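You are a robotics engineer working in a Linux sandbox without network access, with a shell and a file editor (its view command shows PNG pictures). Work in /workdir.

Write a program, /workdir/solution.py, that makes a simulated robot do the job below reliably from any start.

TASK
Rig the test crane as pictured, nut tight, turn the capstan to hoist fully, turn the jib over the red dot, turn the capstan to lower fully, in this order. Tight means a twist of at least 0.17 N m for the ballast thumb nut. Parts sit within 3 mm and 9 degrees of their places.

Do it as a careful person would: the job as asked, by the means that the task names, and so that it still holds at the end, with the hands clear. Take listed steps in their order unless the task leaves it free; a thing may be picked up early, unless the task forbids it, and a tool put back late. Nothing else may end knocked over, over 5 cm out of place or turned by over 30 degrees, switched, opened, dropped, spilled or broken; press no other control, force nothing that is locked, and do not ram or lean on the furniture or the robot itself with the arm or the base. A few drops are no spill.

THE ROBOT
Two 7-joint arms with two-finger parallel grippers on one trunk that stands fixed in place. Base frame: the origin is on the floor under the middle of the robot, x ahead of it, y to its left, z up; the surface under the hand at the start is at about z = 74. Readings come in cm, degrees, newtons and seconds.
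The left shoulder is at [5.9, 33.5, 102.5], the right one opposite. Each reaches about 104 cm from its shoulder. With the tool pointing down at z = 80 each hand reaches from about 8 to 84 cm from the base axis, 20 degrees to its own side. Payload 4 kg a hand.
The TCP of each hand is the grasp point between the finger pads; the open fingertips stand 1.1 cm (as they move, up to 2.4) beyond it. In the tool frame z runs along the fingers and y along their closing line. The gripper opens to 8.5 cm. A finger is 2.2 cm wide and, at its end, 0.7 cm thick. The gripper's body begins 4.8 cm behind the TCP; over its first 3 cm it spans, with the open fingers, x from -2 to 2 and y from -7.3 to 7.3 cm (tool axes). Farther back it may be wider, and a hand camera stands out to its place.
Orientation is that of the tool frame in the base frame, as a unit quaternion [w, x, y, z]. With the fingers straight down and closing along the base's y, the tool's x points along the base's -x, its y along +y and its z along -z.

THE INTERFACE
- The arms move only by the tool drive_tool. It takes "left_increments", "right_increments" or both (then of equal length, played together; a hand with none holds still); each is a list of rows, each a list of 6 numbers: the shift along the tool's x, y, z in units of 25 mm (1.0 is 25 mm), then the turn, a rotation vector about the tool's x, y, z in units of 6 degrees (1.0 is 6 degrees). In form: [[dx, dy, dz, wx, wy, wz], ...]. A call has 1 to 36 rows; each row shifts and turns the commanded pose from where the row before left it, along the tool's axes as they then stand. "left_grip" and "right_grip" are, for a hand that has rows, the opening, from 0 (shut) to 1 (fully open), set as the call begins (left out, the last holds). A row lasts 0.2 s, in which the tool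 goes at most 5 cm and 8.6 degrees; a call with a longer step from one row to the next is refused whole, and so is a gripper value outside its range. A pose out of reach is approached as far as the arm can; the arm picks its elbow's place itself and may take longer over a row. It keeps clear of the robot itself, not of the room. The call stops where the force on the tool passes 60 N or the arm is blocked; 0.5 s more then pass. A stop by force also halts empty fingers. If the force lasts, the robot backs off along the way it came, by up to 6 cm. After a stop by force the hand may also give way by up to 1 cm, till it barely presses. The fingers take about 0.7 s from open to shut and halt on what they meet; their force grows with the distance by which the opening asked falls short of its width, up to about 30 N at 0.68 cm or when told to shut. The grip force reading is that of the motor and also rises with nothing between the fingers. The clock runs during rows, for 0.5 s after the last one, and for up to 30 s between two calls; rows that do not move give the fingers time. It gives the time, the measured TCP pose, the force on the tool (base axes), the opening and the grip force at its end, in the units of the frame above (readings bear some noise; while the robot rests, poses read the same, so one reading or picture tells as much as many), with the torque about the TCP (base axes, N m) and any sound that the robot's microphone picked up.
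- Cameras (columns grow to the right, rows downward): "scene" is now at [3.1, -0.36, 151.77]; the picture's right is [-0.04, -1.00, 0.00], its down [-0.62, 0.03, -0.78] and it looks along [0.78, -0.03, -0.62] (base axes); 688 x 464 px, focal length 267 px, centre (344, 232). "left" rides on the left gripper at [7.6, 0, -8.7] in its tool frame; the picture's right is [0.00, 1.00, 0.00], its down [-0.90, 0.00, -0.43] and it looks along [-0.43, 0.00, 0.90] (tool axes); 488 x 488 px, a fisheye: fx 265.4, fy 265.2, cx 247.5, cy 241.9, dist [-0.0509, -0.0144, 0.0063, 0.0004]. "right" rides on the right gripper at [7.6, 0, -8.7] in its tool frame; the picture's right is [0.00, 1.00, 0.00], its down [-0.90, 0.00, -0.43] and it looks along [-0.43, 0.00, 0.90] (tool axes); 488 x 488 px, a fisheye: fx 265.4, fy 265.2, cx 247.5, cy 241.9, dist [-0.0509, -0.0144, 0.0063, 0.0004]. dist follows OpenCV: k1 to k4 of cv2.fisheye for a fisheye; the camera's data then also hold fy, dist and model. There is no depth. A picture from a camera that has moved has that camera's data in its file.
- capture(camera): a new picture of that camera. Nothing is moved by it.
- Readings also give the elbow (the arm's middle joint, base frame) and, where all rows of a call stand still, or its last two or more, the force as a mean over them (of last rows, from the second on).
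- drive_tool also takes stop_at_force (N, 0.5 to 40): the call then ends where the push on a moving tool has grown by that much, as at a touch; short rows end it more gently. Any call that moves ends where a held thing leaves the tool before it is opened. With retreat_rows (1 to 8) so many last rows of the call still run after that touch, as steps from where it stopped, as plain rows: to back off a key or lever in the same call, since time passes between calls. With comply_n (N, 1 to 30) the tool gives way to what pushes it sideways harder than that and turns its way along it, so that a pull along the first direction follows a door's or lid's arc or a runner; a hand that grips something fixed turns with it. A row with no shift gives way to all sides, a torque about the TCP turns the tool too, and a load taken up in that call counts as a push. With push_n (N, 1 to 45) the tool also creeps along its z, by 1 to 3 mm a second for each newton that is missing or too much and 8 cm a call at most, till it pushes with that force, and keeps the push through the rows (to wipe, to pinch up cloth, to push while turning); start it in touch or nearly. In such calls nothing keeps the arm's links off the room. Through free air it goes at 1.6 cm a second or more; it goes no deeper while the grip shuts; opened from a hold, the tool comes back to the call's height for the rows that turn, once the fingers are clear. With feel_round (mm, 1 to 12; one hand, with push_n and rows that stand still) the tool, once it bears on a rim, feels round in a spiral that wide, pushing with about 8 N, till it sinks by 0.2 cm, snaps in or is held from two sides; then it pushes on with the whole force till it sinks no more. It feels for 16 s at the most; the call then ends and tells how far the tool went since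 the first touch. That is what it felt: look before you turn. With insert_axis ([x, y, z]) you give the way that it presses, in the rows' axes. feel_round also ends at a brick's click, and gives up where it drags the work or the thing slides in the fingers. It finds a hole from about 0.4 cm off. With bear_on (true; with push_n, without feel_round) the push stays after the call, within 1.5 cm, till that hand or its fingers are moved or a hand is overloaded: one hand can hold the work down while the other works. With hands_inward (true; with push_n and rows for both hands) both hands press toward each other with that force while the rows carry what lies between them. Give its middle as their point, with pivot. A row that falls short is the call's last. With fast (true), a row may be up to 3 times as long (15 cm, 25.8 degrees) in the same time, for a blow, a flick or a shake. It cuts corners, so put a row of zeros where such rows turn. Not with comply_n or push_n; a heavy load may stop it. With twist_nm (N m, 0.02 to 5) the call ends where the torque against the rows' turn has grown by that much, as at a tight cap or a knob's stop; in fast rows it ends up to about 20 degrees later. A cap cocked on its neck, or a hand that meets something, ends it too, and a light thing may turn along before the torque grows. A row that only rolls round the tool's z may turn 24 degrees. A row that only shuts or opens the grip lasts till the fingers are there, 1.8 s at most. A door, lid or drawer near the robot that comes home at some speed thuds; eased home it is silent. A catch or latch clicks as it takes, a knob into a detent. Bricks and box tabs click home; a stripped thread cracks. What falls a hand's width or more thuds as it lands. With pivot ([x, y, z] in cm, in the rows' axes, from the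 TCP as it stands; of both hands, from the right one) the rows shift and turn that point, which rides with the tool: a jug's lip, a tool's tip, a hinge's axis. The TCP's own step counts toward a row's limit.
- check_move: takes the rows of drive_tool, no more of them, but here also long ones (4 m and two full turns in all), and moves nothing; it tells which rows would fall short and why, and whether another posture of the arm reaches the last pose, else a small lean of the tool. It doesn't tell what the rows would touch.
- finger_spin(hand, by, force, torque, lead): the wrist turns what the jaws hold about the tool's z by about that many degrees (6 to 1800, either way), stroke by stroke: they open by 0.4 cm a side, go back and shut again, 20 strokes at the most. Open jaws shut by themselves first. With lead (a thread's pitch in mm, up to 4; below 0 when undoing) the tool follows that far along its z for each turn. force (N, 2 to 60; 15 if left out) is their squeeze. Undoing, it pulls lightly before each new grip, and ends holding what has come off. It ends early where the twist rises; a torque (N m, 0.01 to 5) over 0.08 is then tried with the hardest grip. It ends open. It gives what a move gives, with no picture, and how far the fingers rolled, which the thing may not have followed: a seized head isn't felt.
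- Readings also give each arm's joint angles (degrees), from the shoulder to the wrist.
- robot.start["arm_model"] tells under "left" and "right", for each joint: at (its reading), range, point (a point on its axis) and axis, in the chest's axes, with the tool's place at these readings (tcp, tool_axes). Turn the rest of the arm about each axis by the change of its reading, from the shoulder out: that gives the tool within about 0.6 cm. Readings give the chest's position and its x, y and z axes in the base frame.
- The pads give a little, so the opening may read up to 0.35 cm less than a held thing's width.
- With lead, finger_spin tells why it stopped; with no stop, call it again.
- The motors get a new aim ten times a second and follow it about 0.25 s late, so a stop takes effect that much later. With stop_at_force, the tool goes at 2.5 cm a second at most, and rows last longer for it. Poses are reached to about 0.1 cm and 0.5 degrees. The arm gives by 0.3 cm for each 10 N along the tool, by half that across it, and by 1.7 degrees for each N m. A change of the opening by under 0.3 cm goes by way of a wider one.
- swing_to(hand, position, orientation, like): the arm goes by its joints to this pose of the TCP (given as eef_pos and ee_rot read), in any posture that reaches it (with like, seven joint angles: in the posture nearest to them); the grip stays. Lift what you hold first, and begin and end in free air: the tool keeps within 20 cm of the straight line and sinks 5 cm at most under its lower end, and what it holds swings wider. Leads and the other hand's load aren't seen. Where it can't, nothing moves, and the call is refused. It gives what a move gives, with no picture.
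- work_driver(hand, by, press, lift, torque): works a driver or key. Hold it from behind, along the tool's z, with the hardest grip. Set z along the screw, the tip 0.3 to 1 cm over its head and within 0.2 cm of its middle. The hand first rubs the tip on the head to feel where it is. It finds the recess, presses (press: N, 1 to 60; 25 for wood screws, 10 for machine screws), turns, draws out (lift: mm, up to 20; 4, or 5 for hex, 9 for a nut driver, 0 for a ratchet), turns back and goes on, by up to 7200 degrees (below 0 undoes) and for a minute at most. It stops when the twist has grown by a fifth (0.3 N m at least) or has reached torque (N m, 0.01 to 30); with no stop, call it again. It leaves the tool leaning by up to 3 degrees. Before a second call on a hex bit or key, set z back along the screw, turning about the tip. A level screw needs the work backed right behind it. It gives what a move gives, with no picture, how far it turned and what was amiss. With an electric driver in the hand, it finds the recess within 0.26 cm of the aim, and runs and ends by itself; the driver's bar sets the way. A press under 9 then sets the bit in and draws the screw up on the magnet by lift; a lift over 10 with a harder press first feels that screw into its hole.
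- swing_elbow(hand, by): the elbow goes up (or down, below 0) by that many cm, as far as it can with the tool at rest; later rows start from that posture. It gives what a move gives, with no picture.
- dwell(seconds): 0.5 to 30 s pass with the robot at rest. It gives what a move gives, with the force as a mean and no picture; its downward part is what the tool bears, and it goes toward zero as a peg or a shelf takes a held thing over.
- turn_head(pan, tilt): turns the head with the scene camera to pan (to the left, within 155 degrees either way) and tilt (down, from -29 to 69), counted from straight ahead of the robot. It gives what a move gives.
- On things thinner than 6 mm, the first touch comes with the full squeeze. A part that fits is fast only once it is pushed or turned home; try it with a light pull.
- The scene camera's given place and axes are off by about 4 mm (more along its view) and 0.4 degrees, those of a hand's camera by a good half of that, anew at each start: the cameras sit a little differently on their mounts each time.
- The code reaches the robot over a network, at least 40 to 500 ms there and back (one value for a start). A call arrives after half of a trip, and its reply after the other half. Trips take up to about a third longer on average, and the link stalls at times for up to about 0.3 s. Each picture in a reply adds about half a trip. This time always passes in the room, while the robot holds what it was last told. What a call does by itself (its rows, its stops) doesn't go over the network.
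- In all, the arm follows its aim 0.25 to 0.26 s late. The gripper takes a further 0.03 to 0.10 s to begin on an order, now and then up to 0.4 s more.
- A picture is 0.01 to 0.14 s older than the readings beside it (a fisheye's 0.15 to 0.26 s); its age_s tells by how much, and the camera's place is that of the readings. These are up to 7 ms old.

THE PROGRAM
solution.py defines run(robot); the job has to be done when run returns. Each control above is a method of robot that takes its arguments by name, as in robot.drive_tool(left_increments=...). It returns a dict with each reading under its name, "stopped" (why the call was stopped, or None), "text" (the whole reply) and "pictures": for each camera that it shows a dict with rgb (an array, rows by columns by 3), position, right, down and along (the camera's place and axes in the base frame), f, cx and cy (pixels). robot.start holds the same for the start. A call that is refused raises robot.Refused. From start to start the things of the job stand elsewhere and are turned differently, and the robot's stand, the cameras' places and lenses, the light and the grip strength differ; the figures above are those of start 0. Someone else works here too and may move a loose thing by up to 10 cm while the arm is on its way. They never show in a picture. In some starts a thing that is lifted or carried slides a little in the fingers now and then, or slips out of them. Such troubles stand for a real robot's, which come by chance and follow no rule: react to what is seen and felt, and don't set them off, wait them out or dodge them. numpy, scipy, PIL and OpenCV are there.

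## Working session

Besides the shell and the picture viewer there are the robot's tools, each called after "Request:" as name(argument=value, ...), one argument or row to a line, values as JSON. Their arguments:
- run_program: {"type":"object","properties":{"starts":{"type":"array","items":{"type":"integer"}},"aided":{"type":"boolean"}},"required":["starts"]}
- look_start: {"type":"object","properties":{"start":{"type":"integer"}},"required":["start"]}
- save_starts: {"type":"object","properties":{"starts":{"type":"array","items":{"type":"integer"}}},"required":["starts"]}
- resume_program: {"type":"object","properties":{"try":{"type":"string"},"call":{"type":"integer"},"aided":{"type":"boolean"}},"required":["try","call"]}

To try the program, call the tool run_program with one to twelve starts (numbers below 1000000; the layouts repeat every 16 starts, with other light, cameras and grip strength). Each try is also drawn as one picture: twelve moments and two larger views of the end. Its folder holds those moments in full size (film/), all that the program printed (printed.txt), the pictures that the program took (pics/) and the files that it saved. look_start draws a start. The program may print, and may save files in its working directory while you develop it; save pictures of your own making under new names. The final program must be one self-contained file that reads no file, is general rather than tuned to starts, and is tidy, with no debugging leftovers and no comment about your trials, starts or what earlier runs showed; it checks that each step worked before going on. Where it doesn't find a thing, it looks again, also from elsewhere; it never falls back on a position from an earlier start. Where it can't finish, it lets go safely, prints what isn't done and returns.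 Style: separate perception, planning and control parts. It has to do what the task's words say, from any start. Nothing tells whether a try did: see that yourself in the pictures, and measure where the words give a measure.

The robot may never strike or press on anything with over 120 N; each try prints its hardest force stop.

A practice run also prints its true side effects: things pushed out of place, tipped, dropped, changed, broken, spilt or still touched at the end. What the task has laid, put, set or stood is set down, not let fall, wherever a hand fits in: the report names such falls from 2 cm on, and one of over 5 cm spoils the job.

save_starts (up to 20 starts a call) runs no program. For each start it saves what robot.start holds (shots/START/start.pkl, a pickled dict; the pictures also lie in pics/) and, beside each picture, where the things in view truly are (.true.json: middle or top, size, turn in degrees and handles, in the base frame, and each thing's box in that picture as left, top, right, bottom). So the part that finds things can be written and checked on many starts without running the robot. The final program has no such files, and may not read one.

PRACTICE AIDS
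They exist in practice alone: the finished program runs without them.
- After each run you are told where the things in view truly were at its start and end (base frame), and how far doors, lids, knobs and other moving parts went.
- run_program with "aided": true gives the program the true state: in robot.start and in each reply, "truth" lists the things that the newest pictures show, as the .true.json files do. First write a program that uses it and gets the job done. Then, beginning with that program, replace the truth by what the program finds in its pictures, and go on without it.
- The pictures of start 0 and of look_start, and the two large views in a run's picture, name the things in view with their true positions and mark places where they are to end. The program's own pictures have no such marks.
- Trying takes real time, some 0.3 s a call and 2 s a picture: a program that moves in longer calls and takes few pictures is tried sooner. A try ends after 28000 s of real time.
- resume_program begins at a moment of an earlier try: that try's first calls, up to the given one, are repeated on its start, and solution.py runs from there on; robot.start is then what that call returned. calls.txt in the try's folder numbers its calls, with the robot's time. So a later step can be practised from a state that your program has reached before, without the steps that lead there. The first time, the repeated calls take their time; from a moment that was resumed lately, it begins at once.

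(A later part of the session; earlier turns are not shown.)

View /workdir/pics/all_scene.png

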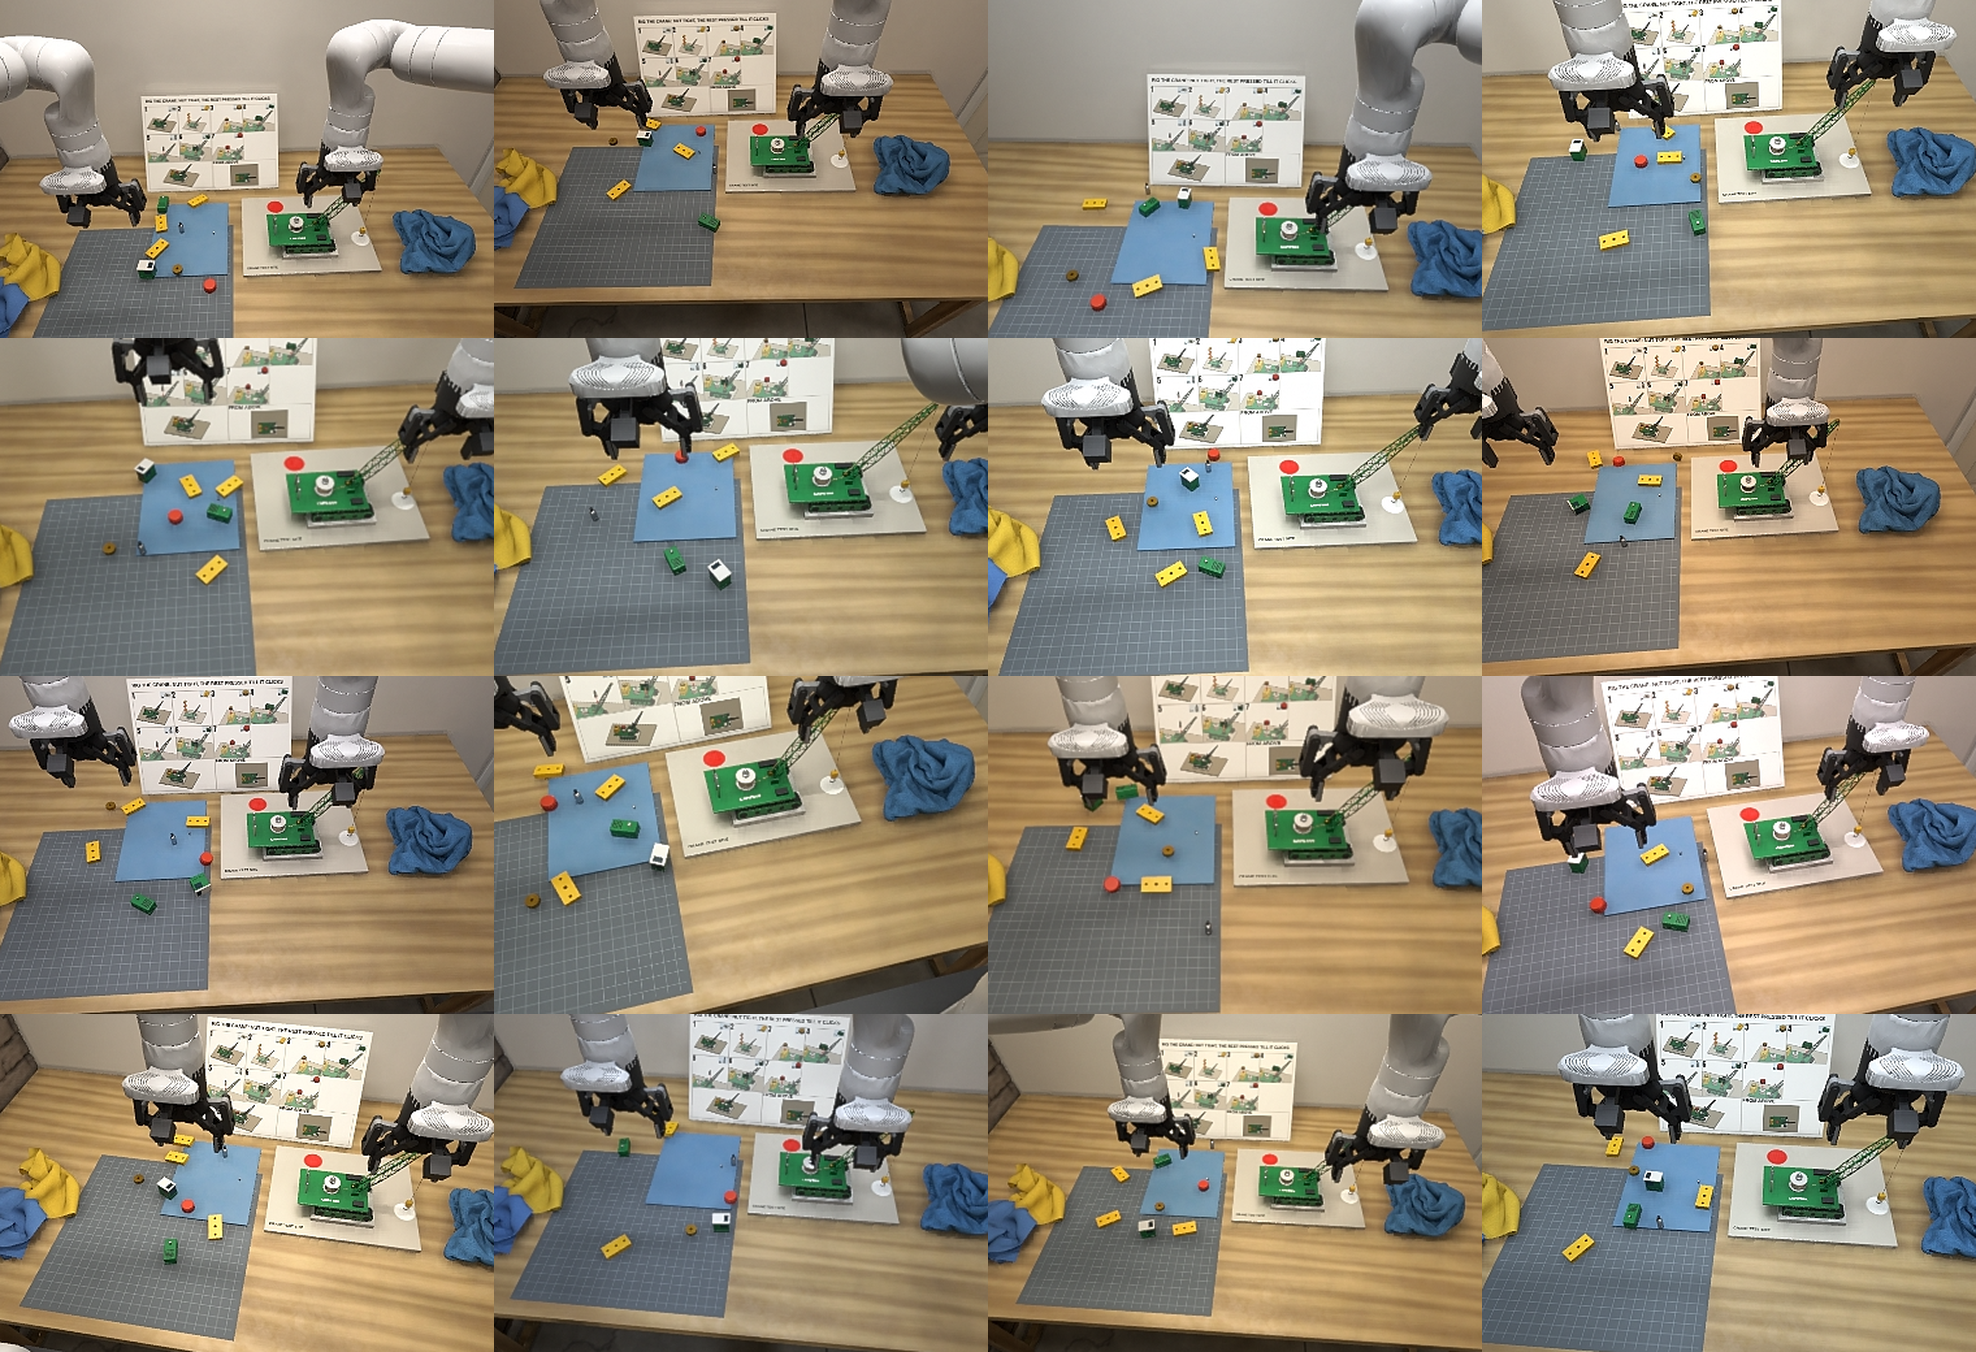

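View /workdir/pics/z0.png

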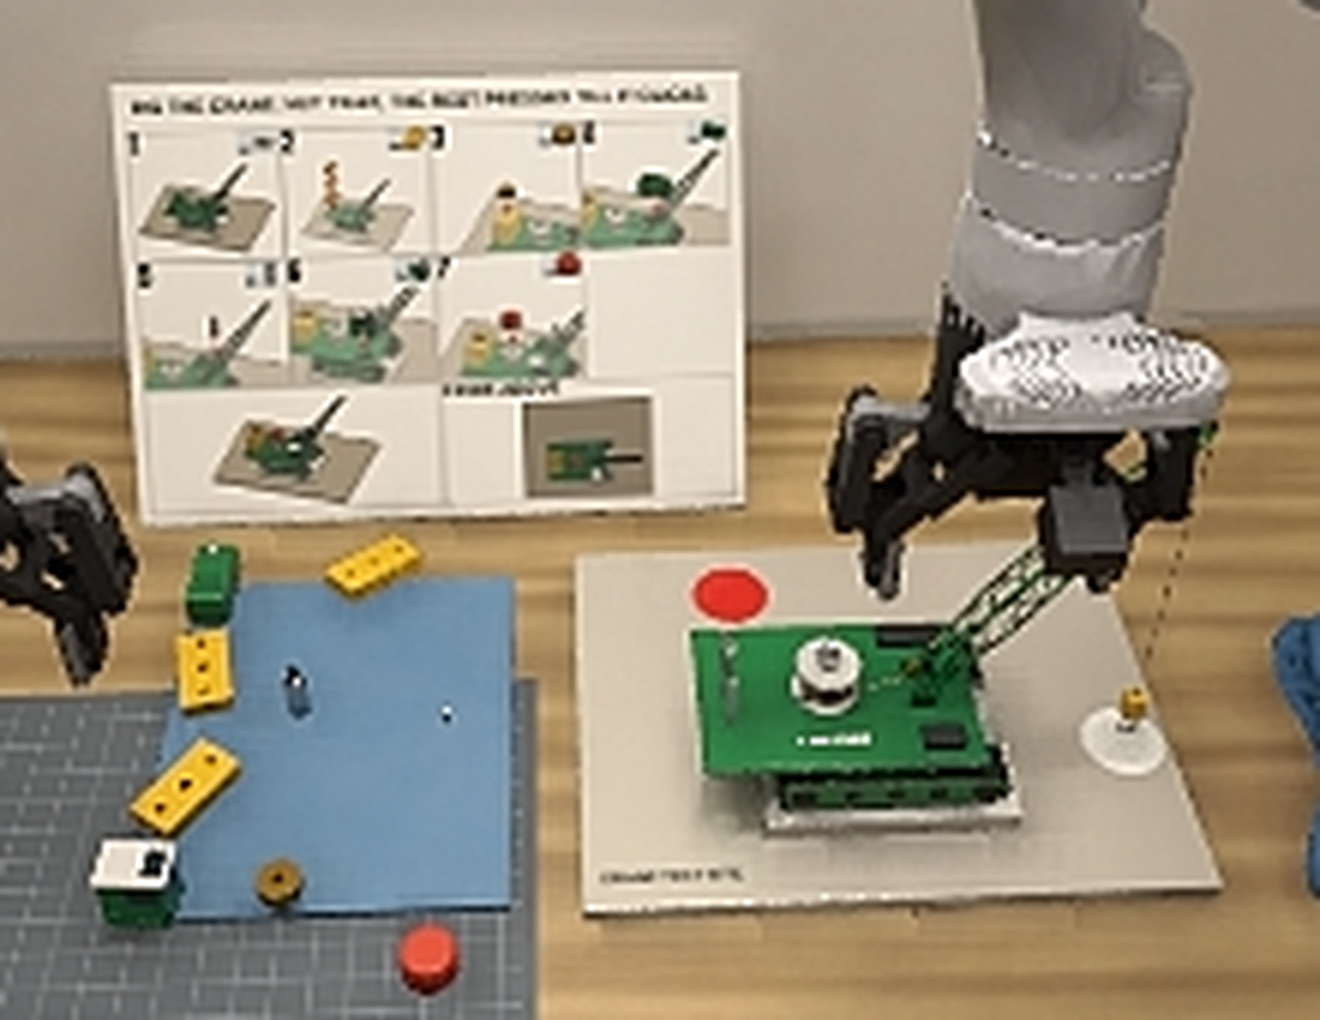

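```bash
mkdir -p /workdir/dev; cd /workdir; cat > dev/base.py <<'E'
import numpy as np, cv2, pickle, os, time
from scipy.spatial.transform import Rotation as Rot

def quat_to_R(q):
    return Rot.from_quat([q[1],q[2],q[3],q[0]]).as_matrix()
def R_to_quat(R):
    q=Rot.from_matrix(R).as_quat(); return [float(q[3]),float(q[0]),float(q[1]),float(q[2])]
def Rz(d): return Rot.from_euler('z',d,degrees=True).as_matrix()
def Ry(d): return Rot.from_euler('y',d,degrees=True).as_matrix()
def Rx(d): return Rot.from_euler('x',d,degrees=True).as_matrix()
DOWN=np.diag([-1.,1,-1])
CAM_P=np.array([7.6,0,-8.7])
class Bot:
    def __init__(s,robot):
        s.r=robot; s.last=robot.start; s.n=0
    def pose(s,h):
        return np.array(s.last[h+'_eef_pos'],float), quat_to_R(s.last[h+'_ee_rot'])
    def rows(s,p0,R0,p1,R1,step=3.0,rstep=7.0):
        rv=Rot.from_matrix(R0.T@R1).as_rotvec(degrees=True)
        n=max(1,int(np.ceil(max(np.linalg.norm(p1-p0)/step,np.linalg.norm(rv)/rstep))))
        out=[];R=R0
        dR=Rot.from_rotvec(rv/n,degrees=True).as_matrix()
        for i in range(n):
            out.append([float(v) for v in list(R.T@(p1-p0)/n/2.5)+list(rv/n/6)]); R=R@dR
        return out
    def drive(s,h,rows,grip=None,**k):
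        for i in range(0,len(rows),36):
            a={h+'_increments':rows[i:i+36]}
            if grip is not None: a[h+'_grip']=grip
            t=time.time()
            s.last=s.r.drive_tool(**a,**k)
            s.dt=time.time()-t
            if s.last['stopped']: print('STOPPED',s.last['stopped']); break
        return s.last
    def go(s,h,p,R=None,grip=None,step=3.0,rstep=7.0,hold=0,**k):
        p0,R0=s.pose(h)
        if R is None: R=R0
        s.drive(h,s.rows(p0,R0,np.array(p,float),R,step,rstep)+[[0]*6]*hold,grip,**k)
        p1,R1=s.pose(h)
        print('go',h,np.round(p,2),'err',np.round(p1-p,2),np.round(Rot.from_matrix(R1@R.T).as_rotvec(degrees=True),2),'F',s.last[h+'_contact_force'],'w',s.last[h+'_gripper_width'],'t',s.last['clock'],'pics',list(s.last.get('pictures',{})),'dt %.1f'%s.dt)
        return s.last
    def snap(s,h,name):
        r=s.r.capture(camera=h)
        pic=r['pictures'][h]
        d=dict(pic); d['state']={k:v for k,v in r.items() if k not in('pictures',)}
        pickle.dump(d,open(name+'.pkl','wb'))
        return pic
    def cam_at(s,h,target,dist,R):
        along=R@np.array([-0.43,0,0.903])
        return np.array(target)-along*dist-R@CAM_P
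E
cat > dev/e1.py <<'E'
def run(robot):
    b=Bot(robot)
    print(os.getcwd(), os.listdir('.'))
    print([a for a in dir(robot) if not a.startswith('_')])
    b.go('right',[45,-35,110],DOWN)
    print(b.last['text'])
    print(b.last.keys())
    R=Ry(-35)@DOWN
    b.go('left',[55,10,105],R,grip=1.0)
    k=0
    for z,x in [(95,96),(86,92)]:
        for y in [16,4.5,-7]:
            b.go('left',b.cam_at('left',[x,y,z],21,R),R,hold=2)
            b.snap('left','card%d'%k); k+=1
    r=robot.capture(camera='scene'); print(r['text']); print(r.keys())
    b.go('left',[55,20,105],DOWN)
E
cat dev/base.py dev/e1.py > solution.py
```

```text
(no output)
```

Request:
run_program(
  starts=[0],
  aided=true,
)

```text
start 0: the program ran to its end; ended at 23 s after 16 calls; force stops 0; side effects: none; picture: runs/003_start0/film.png
truly, at the start (base frame, cm): ballast slab middle [70.3, 23.1, 75.2], turned -77.0 degrees; ballast slab middle [78.9, 13.3, 75.1], turned 43.0 degrees; ballast slab middle [61.4, 22.7, 75.2], turned -125.0 degrees; ballast thumb nut middle [54.7, 16.5, 75.3], turned -48.0 degrees; engine hood middle [77.4, 23.6, 76.2], turned -2.0 degrees; exhaust stack middle [67.6, 17.0, 76.5], turned -147.0 degrees; crane cab middle [54.3, 23.8, 76.6], turned -95.0 degrees; capstan knob middle [50.2, 8.2, 74.9], turned -119.0 degrees; capstan middle [62.5, -14.1, 82.1], turned to -0.0 degrees (shut 0.0, open 300.0); jib middle [62.5, -18.4, 83.7], turned to 0.0 degrees (shut 0.0, open 170.0); hook block middle [62.5, -32.3, 80.0], slid to -0.0 (shut -0.1, open 8.2); crane test site middle [66.0, -17.5, 77.0], turned -90.0 degrees; crane parts board middle [66.0, 14.5, 74.7], turned -90.0 degrees; yellow duster middle [58.5, 55.8, 75.6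]; blue club t-shirt middle [60.5, -51.5, 77.1]; blue bench towel middle [44.5, 59.0, 75.6]
truly, at the end (base frame, cm): ballast slab middle [70.3, 23.1, 75.2], turned -77.0 degrees; ballast slab middle [78.9, 13.3, 75.1], turned 43.0 degrees; ballast slab middle [61.4, 22.7, 75.2], turned -125.0 degrees; ballast thumb nut middle [54.7, 16.5, 75.3], turned -48.0 degrees; engine hood middle [77.4, 23.6, 76.2], turned -2.0 degrees; exhaust stack middle [67.6, 17.0, 76.5], turned -147.0 degrees; crane cab middle [54.3, 23.8, 76.6], turned -95.0 degrees; capstan knob middle [50.2, 8.2, 74.9], turned -119.0 degrees; capstan middle [62.5, -14.1, 82.1], turned to -0.0 degrees (shut 0.0, open 300.0); jib middle [62.5, -18.4, 83.7], turned to 0.0 degrees (shut 0.0, open 170.0); hoist rope middle [62.5, -32.3, 93.6], turned to -0.0 degrees (shut -60.0, open 60.0); crane parts board middle [66.0, 14.5, 74.7], turned -90.0 degrees; hook block middle [62.5, -32.3, 80.0], slid to -0.0 (shut -0.1, open 8.2); blue club t-shirt middle [60.5, -51.5, 77.1]; crane test site middle [66.0, -17.5, 77.0], turned -90.0 degrees
truly, parts that move: capstan turns from 0 (shut) to 300 (open) degrees: -0 at the start, -0 to -0 on the way, -0 at the end; jib turns from 0 (shut) to 170 (open) degrees: 0 at the start, 0 to 0 on the way, 0 at the end; hook block slides from -1 (shut) to 82 (open) mm: -0 at the start, -0 to -0 on the way, -0 at the end; hoist rope turns from -60 (shut) to 60 (open) degrees: -0 at the start, -0 to -0 on the way, -0 at the end
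s/003_start0 ['.link', 'solution.py', 'printed.txt', 'pics']
['Refused', 'start']
go right [ 45 -35 110] err [0.13 0.09 0.02] [ 0.11 -0.23  0.  ] F [0.0, -0.1, -0.1] w 8.5 t 2.1 pics [] dt 2.9
clock: 2.1
left_eef_pos: [48.3, 24.91, 101.64]
left_ee_rot: [0.0, 0.0, 1.0, 0.0]
left_contact_force: [0.3, 0.6, 0.0]
left_wrist_torque: [0.0, -0.02, -0.01]
left_gripper_width: 8.54
left_gripper_force: 0.0
left_joint angles: [-7.4, 20.4, -25.3, 89.2, 9.0, 72.4, 160.7]
left_elbow: [20.25, 35.36, 142.09]
right_eef_pos: [45.13, -34.91, 110.02]
right_ee_rot: [0.002, 0.0, 1.0, 0.001]
right_contact_force: [0.0, -0.1, -0.1]
right_wrist_torque: [-0.01, -0.03, -0.06]
right_gripper_width: 8.5
right_gripper_force: 0.1
right_joint angles: [-39.6, 16.2, -49.3, 83.4, 12.1, 85.8, 170.6]
right_elbow: [14.28, -40.58, 143.06]
right joints allow a turn about the tool's z of: [360.0, -50.0]
chest position: [0.01, -0.01, 102.48]
chest axes: [[1.0, 0.0, 0.0001], [0.0, 1.0, 0.0], [-0.0001, 0.0, 1.0]]
head pan, tilt: [-2.3, 38.4]
dict_keys(['stopped', 'text', 'clock', 'left_eef_pos', 'left_ee_rot', 'left_contact_force', 'left_wrist_torque', 'left_gripper_width', 'left_gripper_force', 'left_joint angles', 'left_elbow', 'right_eef_pos', 'right_ee_rot', 'right_contact_force', 'right_wrist_torque', 'right_gripper_width', 'right_gripper_force', 'right_joint angles', 'right_elbow', "right joints allow a turn about the tool's z of", 'chest position', 'chest axes', 'head pan, tilt', 'truth', 'pictures'])
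go left [ 55  10 105] err [0.1  0.16 0.03] [0.18 0.31 0.18] F [0.7, 1.0, -0.7] w 8.54 t 4.0 pics [] dt 2.7
go left [ 88.94  16.   102.59] err [-0.09 -0.2   0.14] [-0.11 -0.28 -0.03] F [0.5, 0.2, 0.2] w 8.54 t 7.5 pics [] dt 5.4
go left [ 88.94   4.5  102.59] err [-0.16  4.89  0.13] [-0.07 -0.38 -0.14] F [-0.1, 0.7, 0.2] w 8.54 t 9.4 pics [] dt 2.6
go left [ 88.94  -7.   102.59] err [-0.26 15.49  0.07] [-0.07 -0.89 -0.14] F [-0.1, 0.8, 1.1] w 8.54 t 10.6 pics [] dt 2.5
go left [84.94 16.   93.59] err [-0.17 -0.05 -0.16] [-0.4  -0.17  0.12] F [-0.6, 0.4, -0.7] w 8.54 t 13.2 pics [] dt 3.6
go left [84.94  4.5  93.59] err [-0.07  0.01  0.01] [ 0.32  0.2  -0.26] F [0.4, -0.4, -0.5] w 8.54 t 15.4 pics [] dt 2.4
go left [84.94 -7.   93.59] err [-0.09  2.19 -0.16] [-0.36 -0.28  0.01] F [-0.4, 0.0, 0.2] w 8.54 t 18.0 pics [] dt 3.1
taken
dict_keys(['stopped', 'text', 'taken', 'truth', 'pictures'])
go left [ 55  20 105] err [0.08 0.04 0.33] [ 0.11 -0.11 -0.34] F [0.4, -0.4, -0.2] w 8.54 t 22.4 pics [] dt 4.5
```

```bash
cd /workdir; ls -R runs/003_start0; cat runs/003_start0/calls.txt | cut -c1-200; python3 -c "
from PIL import Image
import pickle
W=Image.new('RGB',(3*650,2*650))
for k in range(6):
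    d=pickle.load(open(f'runs/003_start0/card{k}.pkl','rb'))
    W.paste(Image.fromarray(d['rgb'][::-1,::-1]).resize((650,650),Image.LANCZOS),((k%3)*650,(k//3)*650))
W.save('pics/a.png')
"
```

```text
runs/003_start0:
calls.txt
card0.pkl
card1.pkl
card2.pkl
card3.pkl
card4.pkl
card5.pkl
film
film.png
pics
printed.txt
solution.py

runs/003_start0/film:
00_0s.png
01_0s.png
02_8s.png
03_8s.png
04_8s.png
05_13s.png
06_13s.png
07_18s.png
08_18s.png
09_18s.png
10_23s.png
11_23s.png

runs/003_start0/pics:
000_left.json
000_left.png
000_right.json
000_right.png
000_scene.json
000_scene.png
005_left.json
005_left.png
007_left.json
007_left.png
009_left.json
009_left.png
012_left.json
012_left.png
014_left.json
014_left.png
016_left.json
016_left.png
017_scene.json
017_scene.png
1 2.1 s drive_tool
2 4.0 s drive_tool
3 7.5 s drive_tool
4 7.7 s capture
5 9.4 s drive_tool
6 9.6 s capture
7 10.6 s drive_tool
8 10.8 s capture
9 13.2 s drive_tool
10 13.4 s capture
11 15.4 s drive_tool
12 15.5 s capture
13 18.0 s drive_tool
14 18.1 s capture
15 18.4 s capture
16 22.4 s drive_tool
```

View /workdir/pics/a.png

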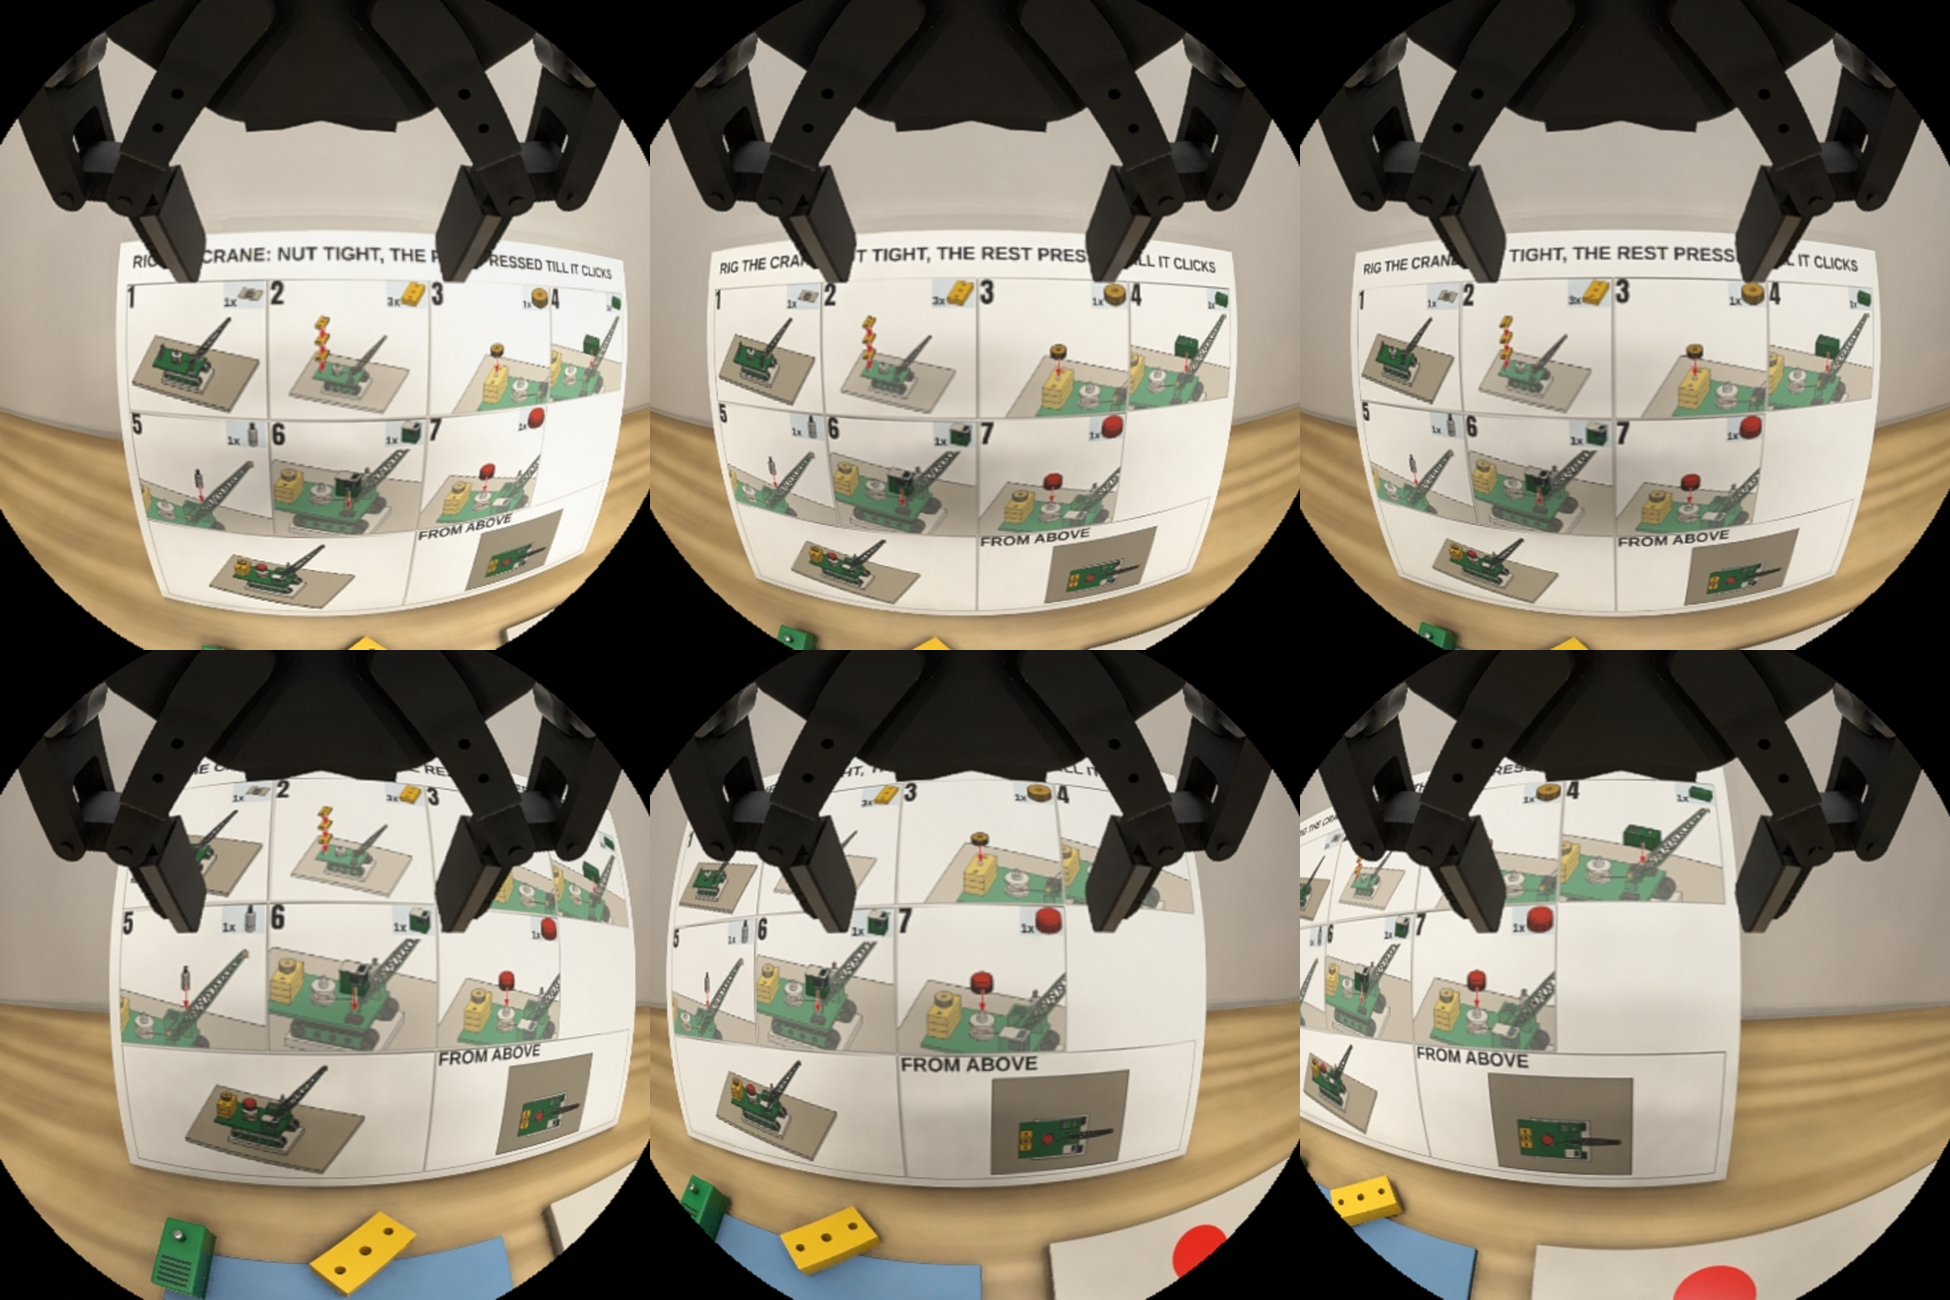

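```bash
cd /workdir; cat > dev/geo.py <<'E'
import numpy as np, cv2, pickle
from PIL import Image
def load(p): return pickle.load(open(p,'rb'))
def axes(c):
    M=np.array([c['right'],c['down'],c['along']],float)
    u,_,v=np.linalg.svd(M); return u@v
def project(c,P):
    P=np.asarray(P,float); q=(P-c['position'])@axes(c).T
    if c.get('model')=='fisheye':
        r=np.hypot(q[...,0],q[...,1])+1e-12; th=np.arctan2(r,q[...,2]); k=c['dist']; t2=th*th
        d=th*(1+t2*(k[0]+t2*(k[1]+t2*(k[2]+t2*k[3]))))/r
        return np.stack([c['f']*d*q[...,0]+c['cx'],c['fy']*d*q[...,1]+c['cy']],-1)
    return np.stack([c['f']*q[...,0]/q[...,2]+c['cx'],c['f']*q[...,1]/q[...,2]+c['cy']],-1)
def ray(c,uv):
    uv=np.asarray(uv,float); x=(uv[...,0]-c['cx'])/c['f']; y=(uv[...,1]-c['cy'])/c.get('fy',c['f'])
    if c.get('model')=='fisheye':
        d=np.hypot(x,y)+1e-12; th=d.copy(); k=c['dist']
        for _ in range(12):
            t2=th*th; th=d/(1+t2*(k[0]+t2*(k[1]+t2*(k[2]+t2*k[3]))))
        q=np.stack([np.sin(th)*x/d,np.sin(th)*y/d,np.cos(th)],-1)
    else:
        q=np.stack([x,y,np.ones_like(x)],-1); q/=np.linalg.norm(q,axis=-1,keepdims=True)
    return q@axes(c)
def onz(c,uv,z):
    d=ray(c,uv); return c['position']+d*((z-c['position'][2])/d[...,2])[...,None]
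def tri(cs,uvs):
    A=np.zeros((3,3));b=np.zeros(3)
    for c,uv in zip(cs,uvs):
        d=ray(c,uv);M=np.eye(3)-np.outer(d,d);A+=M;b+=M@c['position']
    P=np.linalg.solve(A,b)
    return P,[float(np.linalg.norm(project(c,P)-uv)) for c,uv in zip(cs,uvs)]
def sample(c,P,interp=cv2.INTER_CUBIC):
    uv=project(c,P).astype(np.float32)
    return cv2.remap(c['rgb'],uv[...,0],uv[...,1],interp)
def ortho(c,cx,cy,z,half,n=600,grid=1.0,hy=None):
    """top view: x up, y left"""
    hy=hy or half; m=int(n*hy/half)
    xs=cx+half-(np.arange(n)+.5)*2*half/n; ys=cy+hy-(np.arange(m)+.5)*2*hy/m
    X,Y=np.meshgrid(xs,ys,indexing='ij')
    im=sample(c,np.stack([X,Y,np.full_like(X,z)],-1)).copy()
    if grid:
        for x in np.arange(np.ceil((cx-half)/grid)*grid,cx+half,grid):
            r=int((cx+half-x)*n/2/half); cv2.line(im,(0,r),(12,r),(255,0,255),1); cv2.putText(im,'%g'%round(x,2),(13,r+4),0,.4,(255,0,255),1)
            for y in np.arange(np.ceil((cy-hy)/grid)*grid,cy+hy,grid):
                cc=int((cy+hy-y)*n/2/half); cv2.circle(im,(cc,r),1,(255,0,255),-1)
        for y in np.arange(np.ceil((cy-hy)/grid)*grid,cy+hy,grid):
            cc=int((cy+hy-y)*n/2/half); cv2.line(im,(cc,0),(cc,12),(255,0,255),1); cv2.putText(im,'%g'%round(y,2),(cc-10,24),0,.4,(255,0,255),1)
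    return im
def look(c,T,half,n=500,up=(0,0,1)):
    """pinhole view toward T, half = half width in cm at T"""
    T=np.array(T,float); a=T-c['position']; a/=np.linalg.norm(a)
    r=np.cross(a,up); r/=np.linalg.norm(r); d=np.cross(a,r)
    s=(np.arange(n)+.5)/n*2*half-half
    P=T+s[None,:,None]*r+s[:,None,None]*d
    return sample(c,P)
def sheet(ims,cols,path='pics/a.png',labels=None):
    h=max(i.shape[0] for i in ims);w=max(i.shape[1] for i in ims);rows=-(-len(ims)//cols)
    W=np.zeros((rows*h,cols*w,3),np.uint8)
    for k,i in enumerate(ims):
        i=np.ascontiguousarray(i).copy()
        if labels: cv2.putText(i,str(labels[k]),(4,i.shape[0]-6),0,.5,(255,0,255),1)
        W[k//cols*h:k//cols*h+i.shape[0],k%cols*w:k%cols*w+i.shape[1]]=i
    Image.fromarray(W).save(path)
E
python3 -c "
import sys;sys.path.insert(0,'dev')
from geo import *
c=[load(f'runs/003_start0/card{k}.pkl') for k in range(6)]
def uv(k,x,y): 
    x-=(k%3)*650;y-=(k//3)*650
    return np.array([487-x*488/650,487-y*488/650])
print(tri([c[4],c[5],c[1]],[uv(4,1047,1139),uv(5,1548,1140),uv(1,1089,576)]))
print(tri([c[3],c[4],c[1]],[uv(3,250,1103),uv(4,752,1090),uv(1,831,560)]))
print(tri([c[3],c[4],c[1]],[uv(3,507,981),uv(4,982,982),uv(1,1053,481)]))
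print(tri([c[3],c[4],c[1]],[uv(3,354,978),uv(4,828,975),uv(1,902,478)]))
print(tri([c[5],c[1]],[uv(5,1641,835),uv(1,1186,347)]))
"

```

```text
(array([86.32049198, -0.30980102, 77.28368336]), [0.24311031655382884, 0.409882455299326, 0.4007752124748515])
(array([86.94916249, 20.01108998, 79.95585822]), [1.7527209090018232, 1.8821686734832013, 1.774112005985801])
(array([91.13165859,  3.90852871, 86.23511193]), [0.5309022775134058, 0.3505911129536871, 0.22201554397983492])
(array([91.9243422 , 13.86715215, 86.01774807]), [1.7159082434356783, 4.418230069407403, 2.7200496283819953])
(array([95.54096821, -6.02491162, 93.94926863]), [0.536502773280501, 0.4568969525972961])
```

```bash
cd /workdir; cat > dev/e2.py <<'E'
def run(robot):
    b=Bot(robot)
    b.go('right',[40,-45,112],DOWN)
    def view(name,T,dist,yaw,pitch,h='left',via=None):
        R=Rz(yaw)@Ry(-pitch)@DOWN
        p=b.cam_at(h,T,dist,R)
        if via is not None: b.go(h,[p[0],p[1],via],R)
        b.go(h,p,R,hold=2); b.snap(h,name)
    b.go('left',[70,15,100],Ry(-25)@DOWN)
    view('c0',[86.9,19.5,79.8],15,0,25)
    view('c1',[91.5,13.5,85.5],14.5,0,30)
    view('c2',[91,3,85],14.5,-5,30)
    view('c3',[86.5,-1,77.6],15,-10,25)
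    b.go('left',[70,10,100],DOWN)
    # crane
    view('k0',[62.5,-14,81],22,0,-25,via=104)
    view('k1',[62.5,-8,81],17,0,0)
    view('k2',[58.5,-19,81],17,0,10)
    view('k3',[62.5,-12,81],19,0,30)
    b.go('left',[60,-5,100],DOWN)
    view('k4',[62.5,-9,82],17,-90,25)
    view('k5',[62.5,-14,82],18,-90,0)
    view('k6',[66.5,-18,82],18,-90,-10)
    view('k7',[58.5,-18,82],18,-90,-10)
    b.go('left',[60,0,100],Rz(-90)@DOWN)
    # parts
    for nm,T in [('hood',[77.4,23.6,76.2]),('stack',[67.6,17,76.5]),('cab',[54.3,23.8,76.6]),('nut',[54.7,16.5,75.3]),('knob',[50.2,8.2,74.9])]:
        view(nm+'0',T,16,0,-20)
        view(nm+'1',T,17,0,30)
        view(nm+'2',T,17,-90,25)
        p,R=b.pose('left'); b.go('left',p+[0,0,6])
    b.go('left',[55,20,105],DOWN)
E
cat dev/base.py dev/e2.py > solution.py
```

```text
(no output)
```

Request:
run_program(
  starts=[0],
)

```text
start 0: the program ran to its end; ended at 99 s after 66 calls; force stops 0; side effects: none; picture: runs/004_start0/film.png
truly, at the start (base frame, cm): ballast slab middle [70.3, 23.1, 75.2], turned -77.0 degrees; ballast slab middle [78.9, 13.3, 75.1], turned 43.0 degrees; ballast slab middle [61.4, 22.7, 75.2], turned -125.0 degrees; ballast thumb nut middle [54.7, 16.5, 75.3], turned -48.0 degrees; engine hood middle [77.4, 23.6, 76.2], turned -2.0 degrees; exhaust stack middle [67.6, 17.0, 76.5], turned -147.0 degrees; crane cab middle [54.3, 23.8, 76.6], turned -95.0 degrees; capstan knob middle [50.2, 8.2, 74.9], turned -119.0 degrees; capstan middle [62.5, -14.1, 82.1], turned to -0.0 degrees (shut 0.0, open 300.0); jib middle [62.5, -18.4, 83.7], turned to 0.0 degrees (shut 0.0, open 170.0); hook block middle [62.5, -32.3, 80.0], slid to -0.0 (shut -0.1, open 8.2); crane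 test site middle [66.0, -17.5, 77.0], turned -90.0 degrees; crane parts board middle [66.0, 14.5, 74.7], turned -90.0 degrees; yellow duster middle [58.5, 55.8, 75.6]; blue club t-shirt middle [60.5, -51.5, 77.1]; blue bench towel middle [44.5, 59.0, 75.6]
truly, at the end (base frame, cm): ballast slab middle [70.3, 23.1, 75.2], turned -77.0 degrees; ballast slab middle [78.9, 13.3, 75.1], turned 43.0 degrees; ballast slab middle [61.4, 22.7, 75.2], turned -125.0 degrees; ballast thumb nut middle [54.7, 16.5, 75.3], turned -48.0 degrees; engine hood middle [77.4, 23.6, 76.2], turned -2.0 degrees; exhaust stack middle [67.6, 17.0, 76.5], turned -147.0 degrees; crane cab middle [54.3, 23.8, 76.6], turned -95.0 degrees; capstan knob middle [50.2, 8.2, 74.9], turned -119.0 degrees; capstan middle [62.5, -14.1, 82.1], turned to -0.0 degrees (shut 0.0, open 300.0); jib middle [62.5, -18.4, 83.7], turned to 0.0 degrees (shut 0.0, open 170.0); crane parts board middle [66.0, 14.5, 74.7], turned -90.0 degrees; blue club t-shirt middle [60.5, -51.5, 77.1]; hook block middle [62.5, -32.3, 80.0], slid to -0.0 (shut -0.1, open 8.2)
truly, parts that move: capstan turns from 0 (shut) to 300 (open) degrees: -0 at the start, -0 to -0 on the way, -0 at the end; jib turns from 0 (shut) to 170 (open) degrees: 0 at the start, 0 to 0 on the way, 0 at the end; hook block slides from -1 (shut) to 82 (open) mm: -0 at the start, -0 to -0 on the way, -0 at the end; hoist rope turns from -60 (shut) to 60 (open) degrees: -0 at the start, -0 to -0 on the way, -0 at the end

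go left [80.04 23.6  81.36] err [-10.9  -17.74   6.15] [-14.87 -19.15 -35.01] F [0.7, 0.4, 0.1] w 8.54 t 40.5 pics [] dt 1.8
go left [74.33 23.6  82.1 ] err [-0.24 -0.12 -0.14] [-0.05 -0.02 -0.25] F [0.5, 0.5, -0.8] w 8.54 t 43.2 pics [] dt 1.6
go left [77.4  26.15 82.35] err [-1.73 -1.38 -0.12] [-2.42 -2.25 50.57] F [-0.1, 0.4, -0.2] w 8.54 t 45.7 pics [] dt 1.5
go left [75.67 24.77 88.23] err [-0.06 -0.13 -3.08] [-0.03  0.01  0.1 ] F [-0.2, 0.5, 0.2] w 8.54 t 47.1 pics [] dt 2.0
go left [70.24 17.   81.66] err [0.93 1.55 0.72] [-2.42 -8.37 -6.45] F [0.0, 0.0, -0.3] w 8.54 t 49.7 pics [] dt 3.9
go left [64.53 17.   82.4 ] err [ 0.09  0.07 -0.04] [-0.33 -0.02 -0.09] F [-0.6, 0.3, -0.1] w 8.54 t 53.0 pics [] dt 5.1
go left [67.6  19.55 82.65] err [-1.17 -1.01 -0.08] [-1.91 -1.76 36.62] F [-0.2, -0.8, -0.2] w 8.54 t 55.8 pics [] dt 4.2
go left [66.43 18.54 88.57] err [ 0.03 -0.04 -0.1 ] [0.33 0.42 0.55] F [-0.5, -0.9, 0.8] w 8.54 t 57.3 pics [] dt 2.0
go left [56.94 23.8  81.76] err [ 0.05 -0.06  0.  ] [-0.23  0.04 -0.66] F [0.0, -0.2, -0.4] w 8.54 t 60.5 pics [] dt 5.1
go left [51.23 23.8  82.5 ] err [-0.05  0.    0.04] [ 0.19 -0.27  0.17] F [0.1, 0.2, 0.4] w 8.54 t 63.6 pics [] dt 4.0
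go left [54.3  26.35 82.75] err [0.02 0.11 0.05] [0.01 0.33 0.01] F [1.1, 0.6, 0.0] w 8.54 t 69.2 pics [] dt 7.9
go left [54.32 26.46 88.8 ] err [-0.04  0.09  0.04] [ 0.   -0.16  0.04] F [0.1, -0.5, -0.3] w 8.54 t 70.5 pics [] dt 1.6
go left [57.34 16.5  80.46] err [ 0.03 -0.1  -0.05] [ 0.23  0.15 -0.04] F [-0.1, -0.8, -0.7] w 8.54 t 74.6 pics [] dt 6.0
go left [51.63 16.5  81.2 ] err [-0.01 -0.1  -0.04] [-0.22 -0.13 -0.06] F [-0.4, -0.2, 0.0] w 8.54 t 77.7 pics [] dt 4.5
go left [54.7  19.05 81.45] err [-0.06  0.07  0.06] [-0.16 -0.16  0.04] F [0.1, 0.2, 0.6] w 8.54 t 81.6 pics [] dt 5.7
go left [54.64 19.12 87.51] err [ 0.03 -0.05 -0.15] [ 0.1  -0.06  0.1 ] F [-0.3, -0.1, -0.3] w 8.54 t 83.0 pics [] dt 1.8
go left [52.84  8.2  80.06] err [ 0.02 -0.05  0.06] [0.13 0.04 0.09] F [-0.3, -0.2, 0.5] w 8.54 t 87.0 pics [] dt 6.1
go left [47.13  8.2  80.8 ] err [-0.06  0.04  0.06] [-0.19  0.34 -0.17] F [0.3, 0.4, -0.2] w 8.54 t 90.0 pics [] dt 3.5
go left [50.2  10.75 81.05] err [-0.05  0.01 -0.05] [ 0.25 -0.38  0.17] F [-0.3, 1.0, 0.1] w 8.54 t 93.9 pics [] dt 4.7
go left [50.15 10.76 87.  ] err [0.04 0.25 0.03] [0. 0. 0.] F [0.4, 0.2, -0.7] w 8.54 t 95.3 pics [] dt 1.6
go left [ 55  20 105] err [ 0.02 -0.27 -0.2 ] [0.   0.34 0.11] F [0.0, -0.2, 0.2] w 8.54 t 98.8 pics [] dt 3.9
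```

```bash
cd /workdir; head -20 runs/004_start0/printed.txt | cut -c1-150; python3 -c "
import sys;sys.path.insert(0,'dev')
from geo import *
L=lambda n:load(f'runs/004_start0/{n}.pkl')
ims=[look(L('c0'),[86.9,20,79.8],4.5,640),look(L('c1'),[91.7,13.5,85.7],4.5,640),look(L('c2'),[91,3,85],4.5,640),look(L('c3'),[86.3,-1.5,77.4],3.5,640),look(load('runs/003_start0/card5.pkl'),[95,-6,93],4,640),look(L('c1'),[91.5,22,85.7],4.5,640)]
sheet(ims,3)
sheet([L('k%d'%k)['rgb'][::-1,::-1] for k in range(8)],4,'pics/b.png')
"
```

```text
go right [ 40 -45 112] err [-0.02  0.27  0.04] [ 0.11 -0.34  0.  ] F [0.1, 0.3, -0.3] w 8.5 t 2.9 pics [] dt 3.7
go left [ 70  15 100] err [ 0.02 -0.01  0.07] [-0.14  0.29  0.09] F [0.7, 0.6, 0.2] w 8.54 t 5.3 pics [] dt 3.2
go left [85.89 19.5  84.68] err [ 0.15 -0.02  0.06] [ 0.14 -0.18 -0.09] F [0.5, 0.2, 0.4] w 8.54 t 8.0 pics [] dt 4.0
go left [90.49 13.5  89.99] err [-0.02 -0.05  0.08] [ 0.17  0.2  -0.19] F [-0.1, 0.8, 0.2] w 8.54 t 10.1 pics [] dt 2.4
go left [89.99  3.09 89.49] err [0.07 6.08 0.24] [-0.08 -0.63  2.97] F [0.9, -0.8, 0.0] w 8.54 t 12.2 pics [] dt 3.2
go left [85.51 -0.83 82.48] err [0.   0.77 0.45] [-0.07 -0.75  0.48] F [0.1, -0.8, 0.4] w 8.54 t 15.9 pics [] dt 5.3
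go left [ 70  10 100] err [-0.08  0.34 -0.11] [-0.46 -0.34 -0.23] F [0.1, -0.5, -1.0] w 8.54 t 18.6 pics [] dt 3.5
go left [ 65.53 -14.   104.  ] err [ 4.26 24.19 -4.  ] [ -0.5  -24.77  -0.13] F [-0.1, -0.4, -0.3] w 8.54 t 19.7 pics [] dt 2.1
go left [ 65.53 -14.    91.91] err [ 4.19 23.84  7.89] [ -0.5  -24.66  -0.13] F [0.6, 0.1, 0.0] w 8.54 t 20.7 pics [] dt 1.6
go left [62.79 -8.   87.65] err [ 0.18 -0.14  0.05] [-0.11  0.11 -0.11] F [0.1, 0.5, -0.1] w 8.54 t 23.8 pics [] dt 3.6
go left [ 57.63 -19.    87.6 ] err [ 0.22 -0.03  0.07] [0.19 0.24 0.48] F [1.2, -0.9, -0.1] w 8.54 t 26.1 pics [] dt 2.8
go left [ 57.78 -12.    88.04] err [-0.06  0.13 -0.09] [ 0.23 -0.49 -0.41] F [-0.2, -0.1, 1.0] w 8.54 t 28.2 pics [] dt 3.1
go left [ 60  -5 100] err [ 0.05  0.   -0.08] [-0.23  0.23  0.11] F [-0.4, -0.6, -0.9] w 8.54 t 30.5 pics [] dt 3.3
go left [62.5  -6.45 88.15] err [-0.71  0.51  3.59] [ 5.93  6.06 27.33] F [-0.8, 0.2, 0.1] w 8.54 t 34.0 pics [] dt 6.0
go left [ 62.5  -13.86  89.55] err [-0.75  7.87  2.24] [-18.41  -0.    28.11] F [0.6, 1.2, 0.2] w 8.54 t 35.2 pics [] dt 1.4
go left [ 66.5  -19.17  89.46] err [-4.75 13.18  2.31] [-28.21  -2.46  28.17] F [-0.1, 0.1, -0.5] w 8.54 t 36.3 pics [] dt 1.3
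go left [ 58.5  -19.17  89.46] err [ 3.25 13.18  2.31] [-28.21  -2.46  28.17] F [-0.5, 0.1, -0.1] w 8.54 t 37.5 pics [] dt 1.3
go left [ 60   0 100] err [ 1.75 -5.99 -8.23] [-18.41  -0.    28.11] F [-0.4, 0.3, -0.1] w 8.54 t 38.6 pics [] dt 1.3
go left [80.04 23.6  81.36] err [-10.9  -17.74   6.15] [-14.87 -19.15 -35.01] F [0.7, 0.4, 0.1] w 8.54 t 40.5 pics [] dt 1.8
go left [74.33 23.6  82.1 ] err [-0.24 -0.12 -0.14] [-0.05 -0.02 -0.25] F [0.5, 0.5, -0.8] w 8.54 t 43.2 pics [] dt 1.6
```

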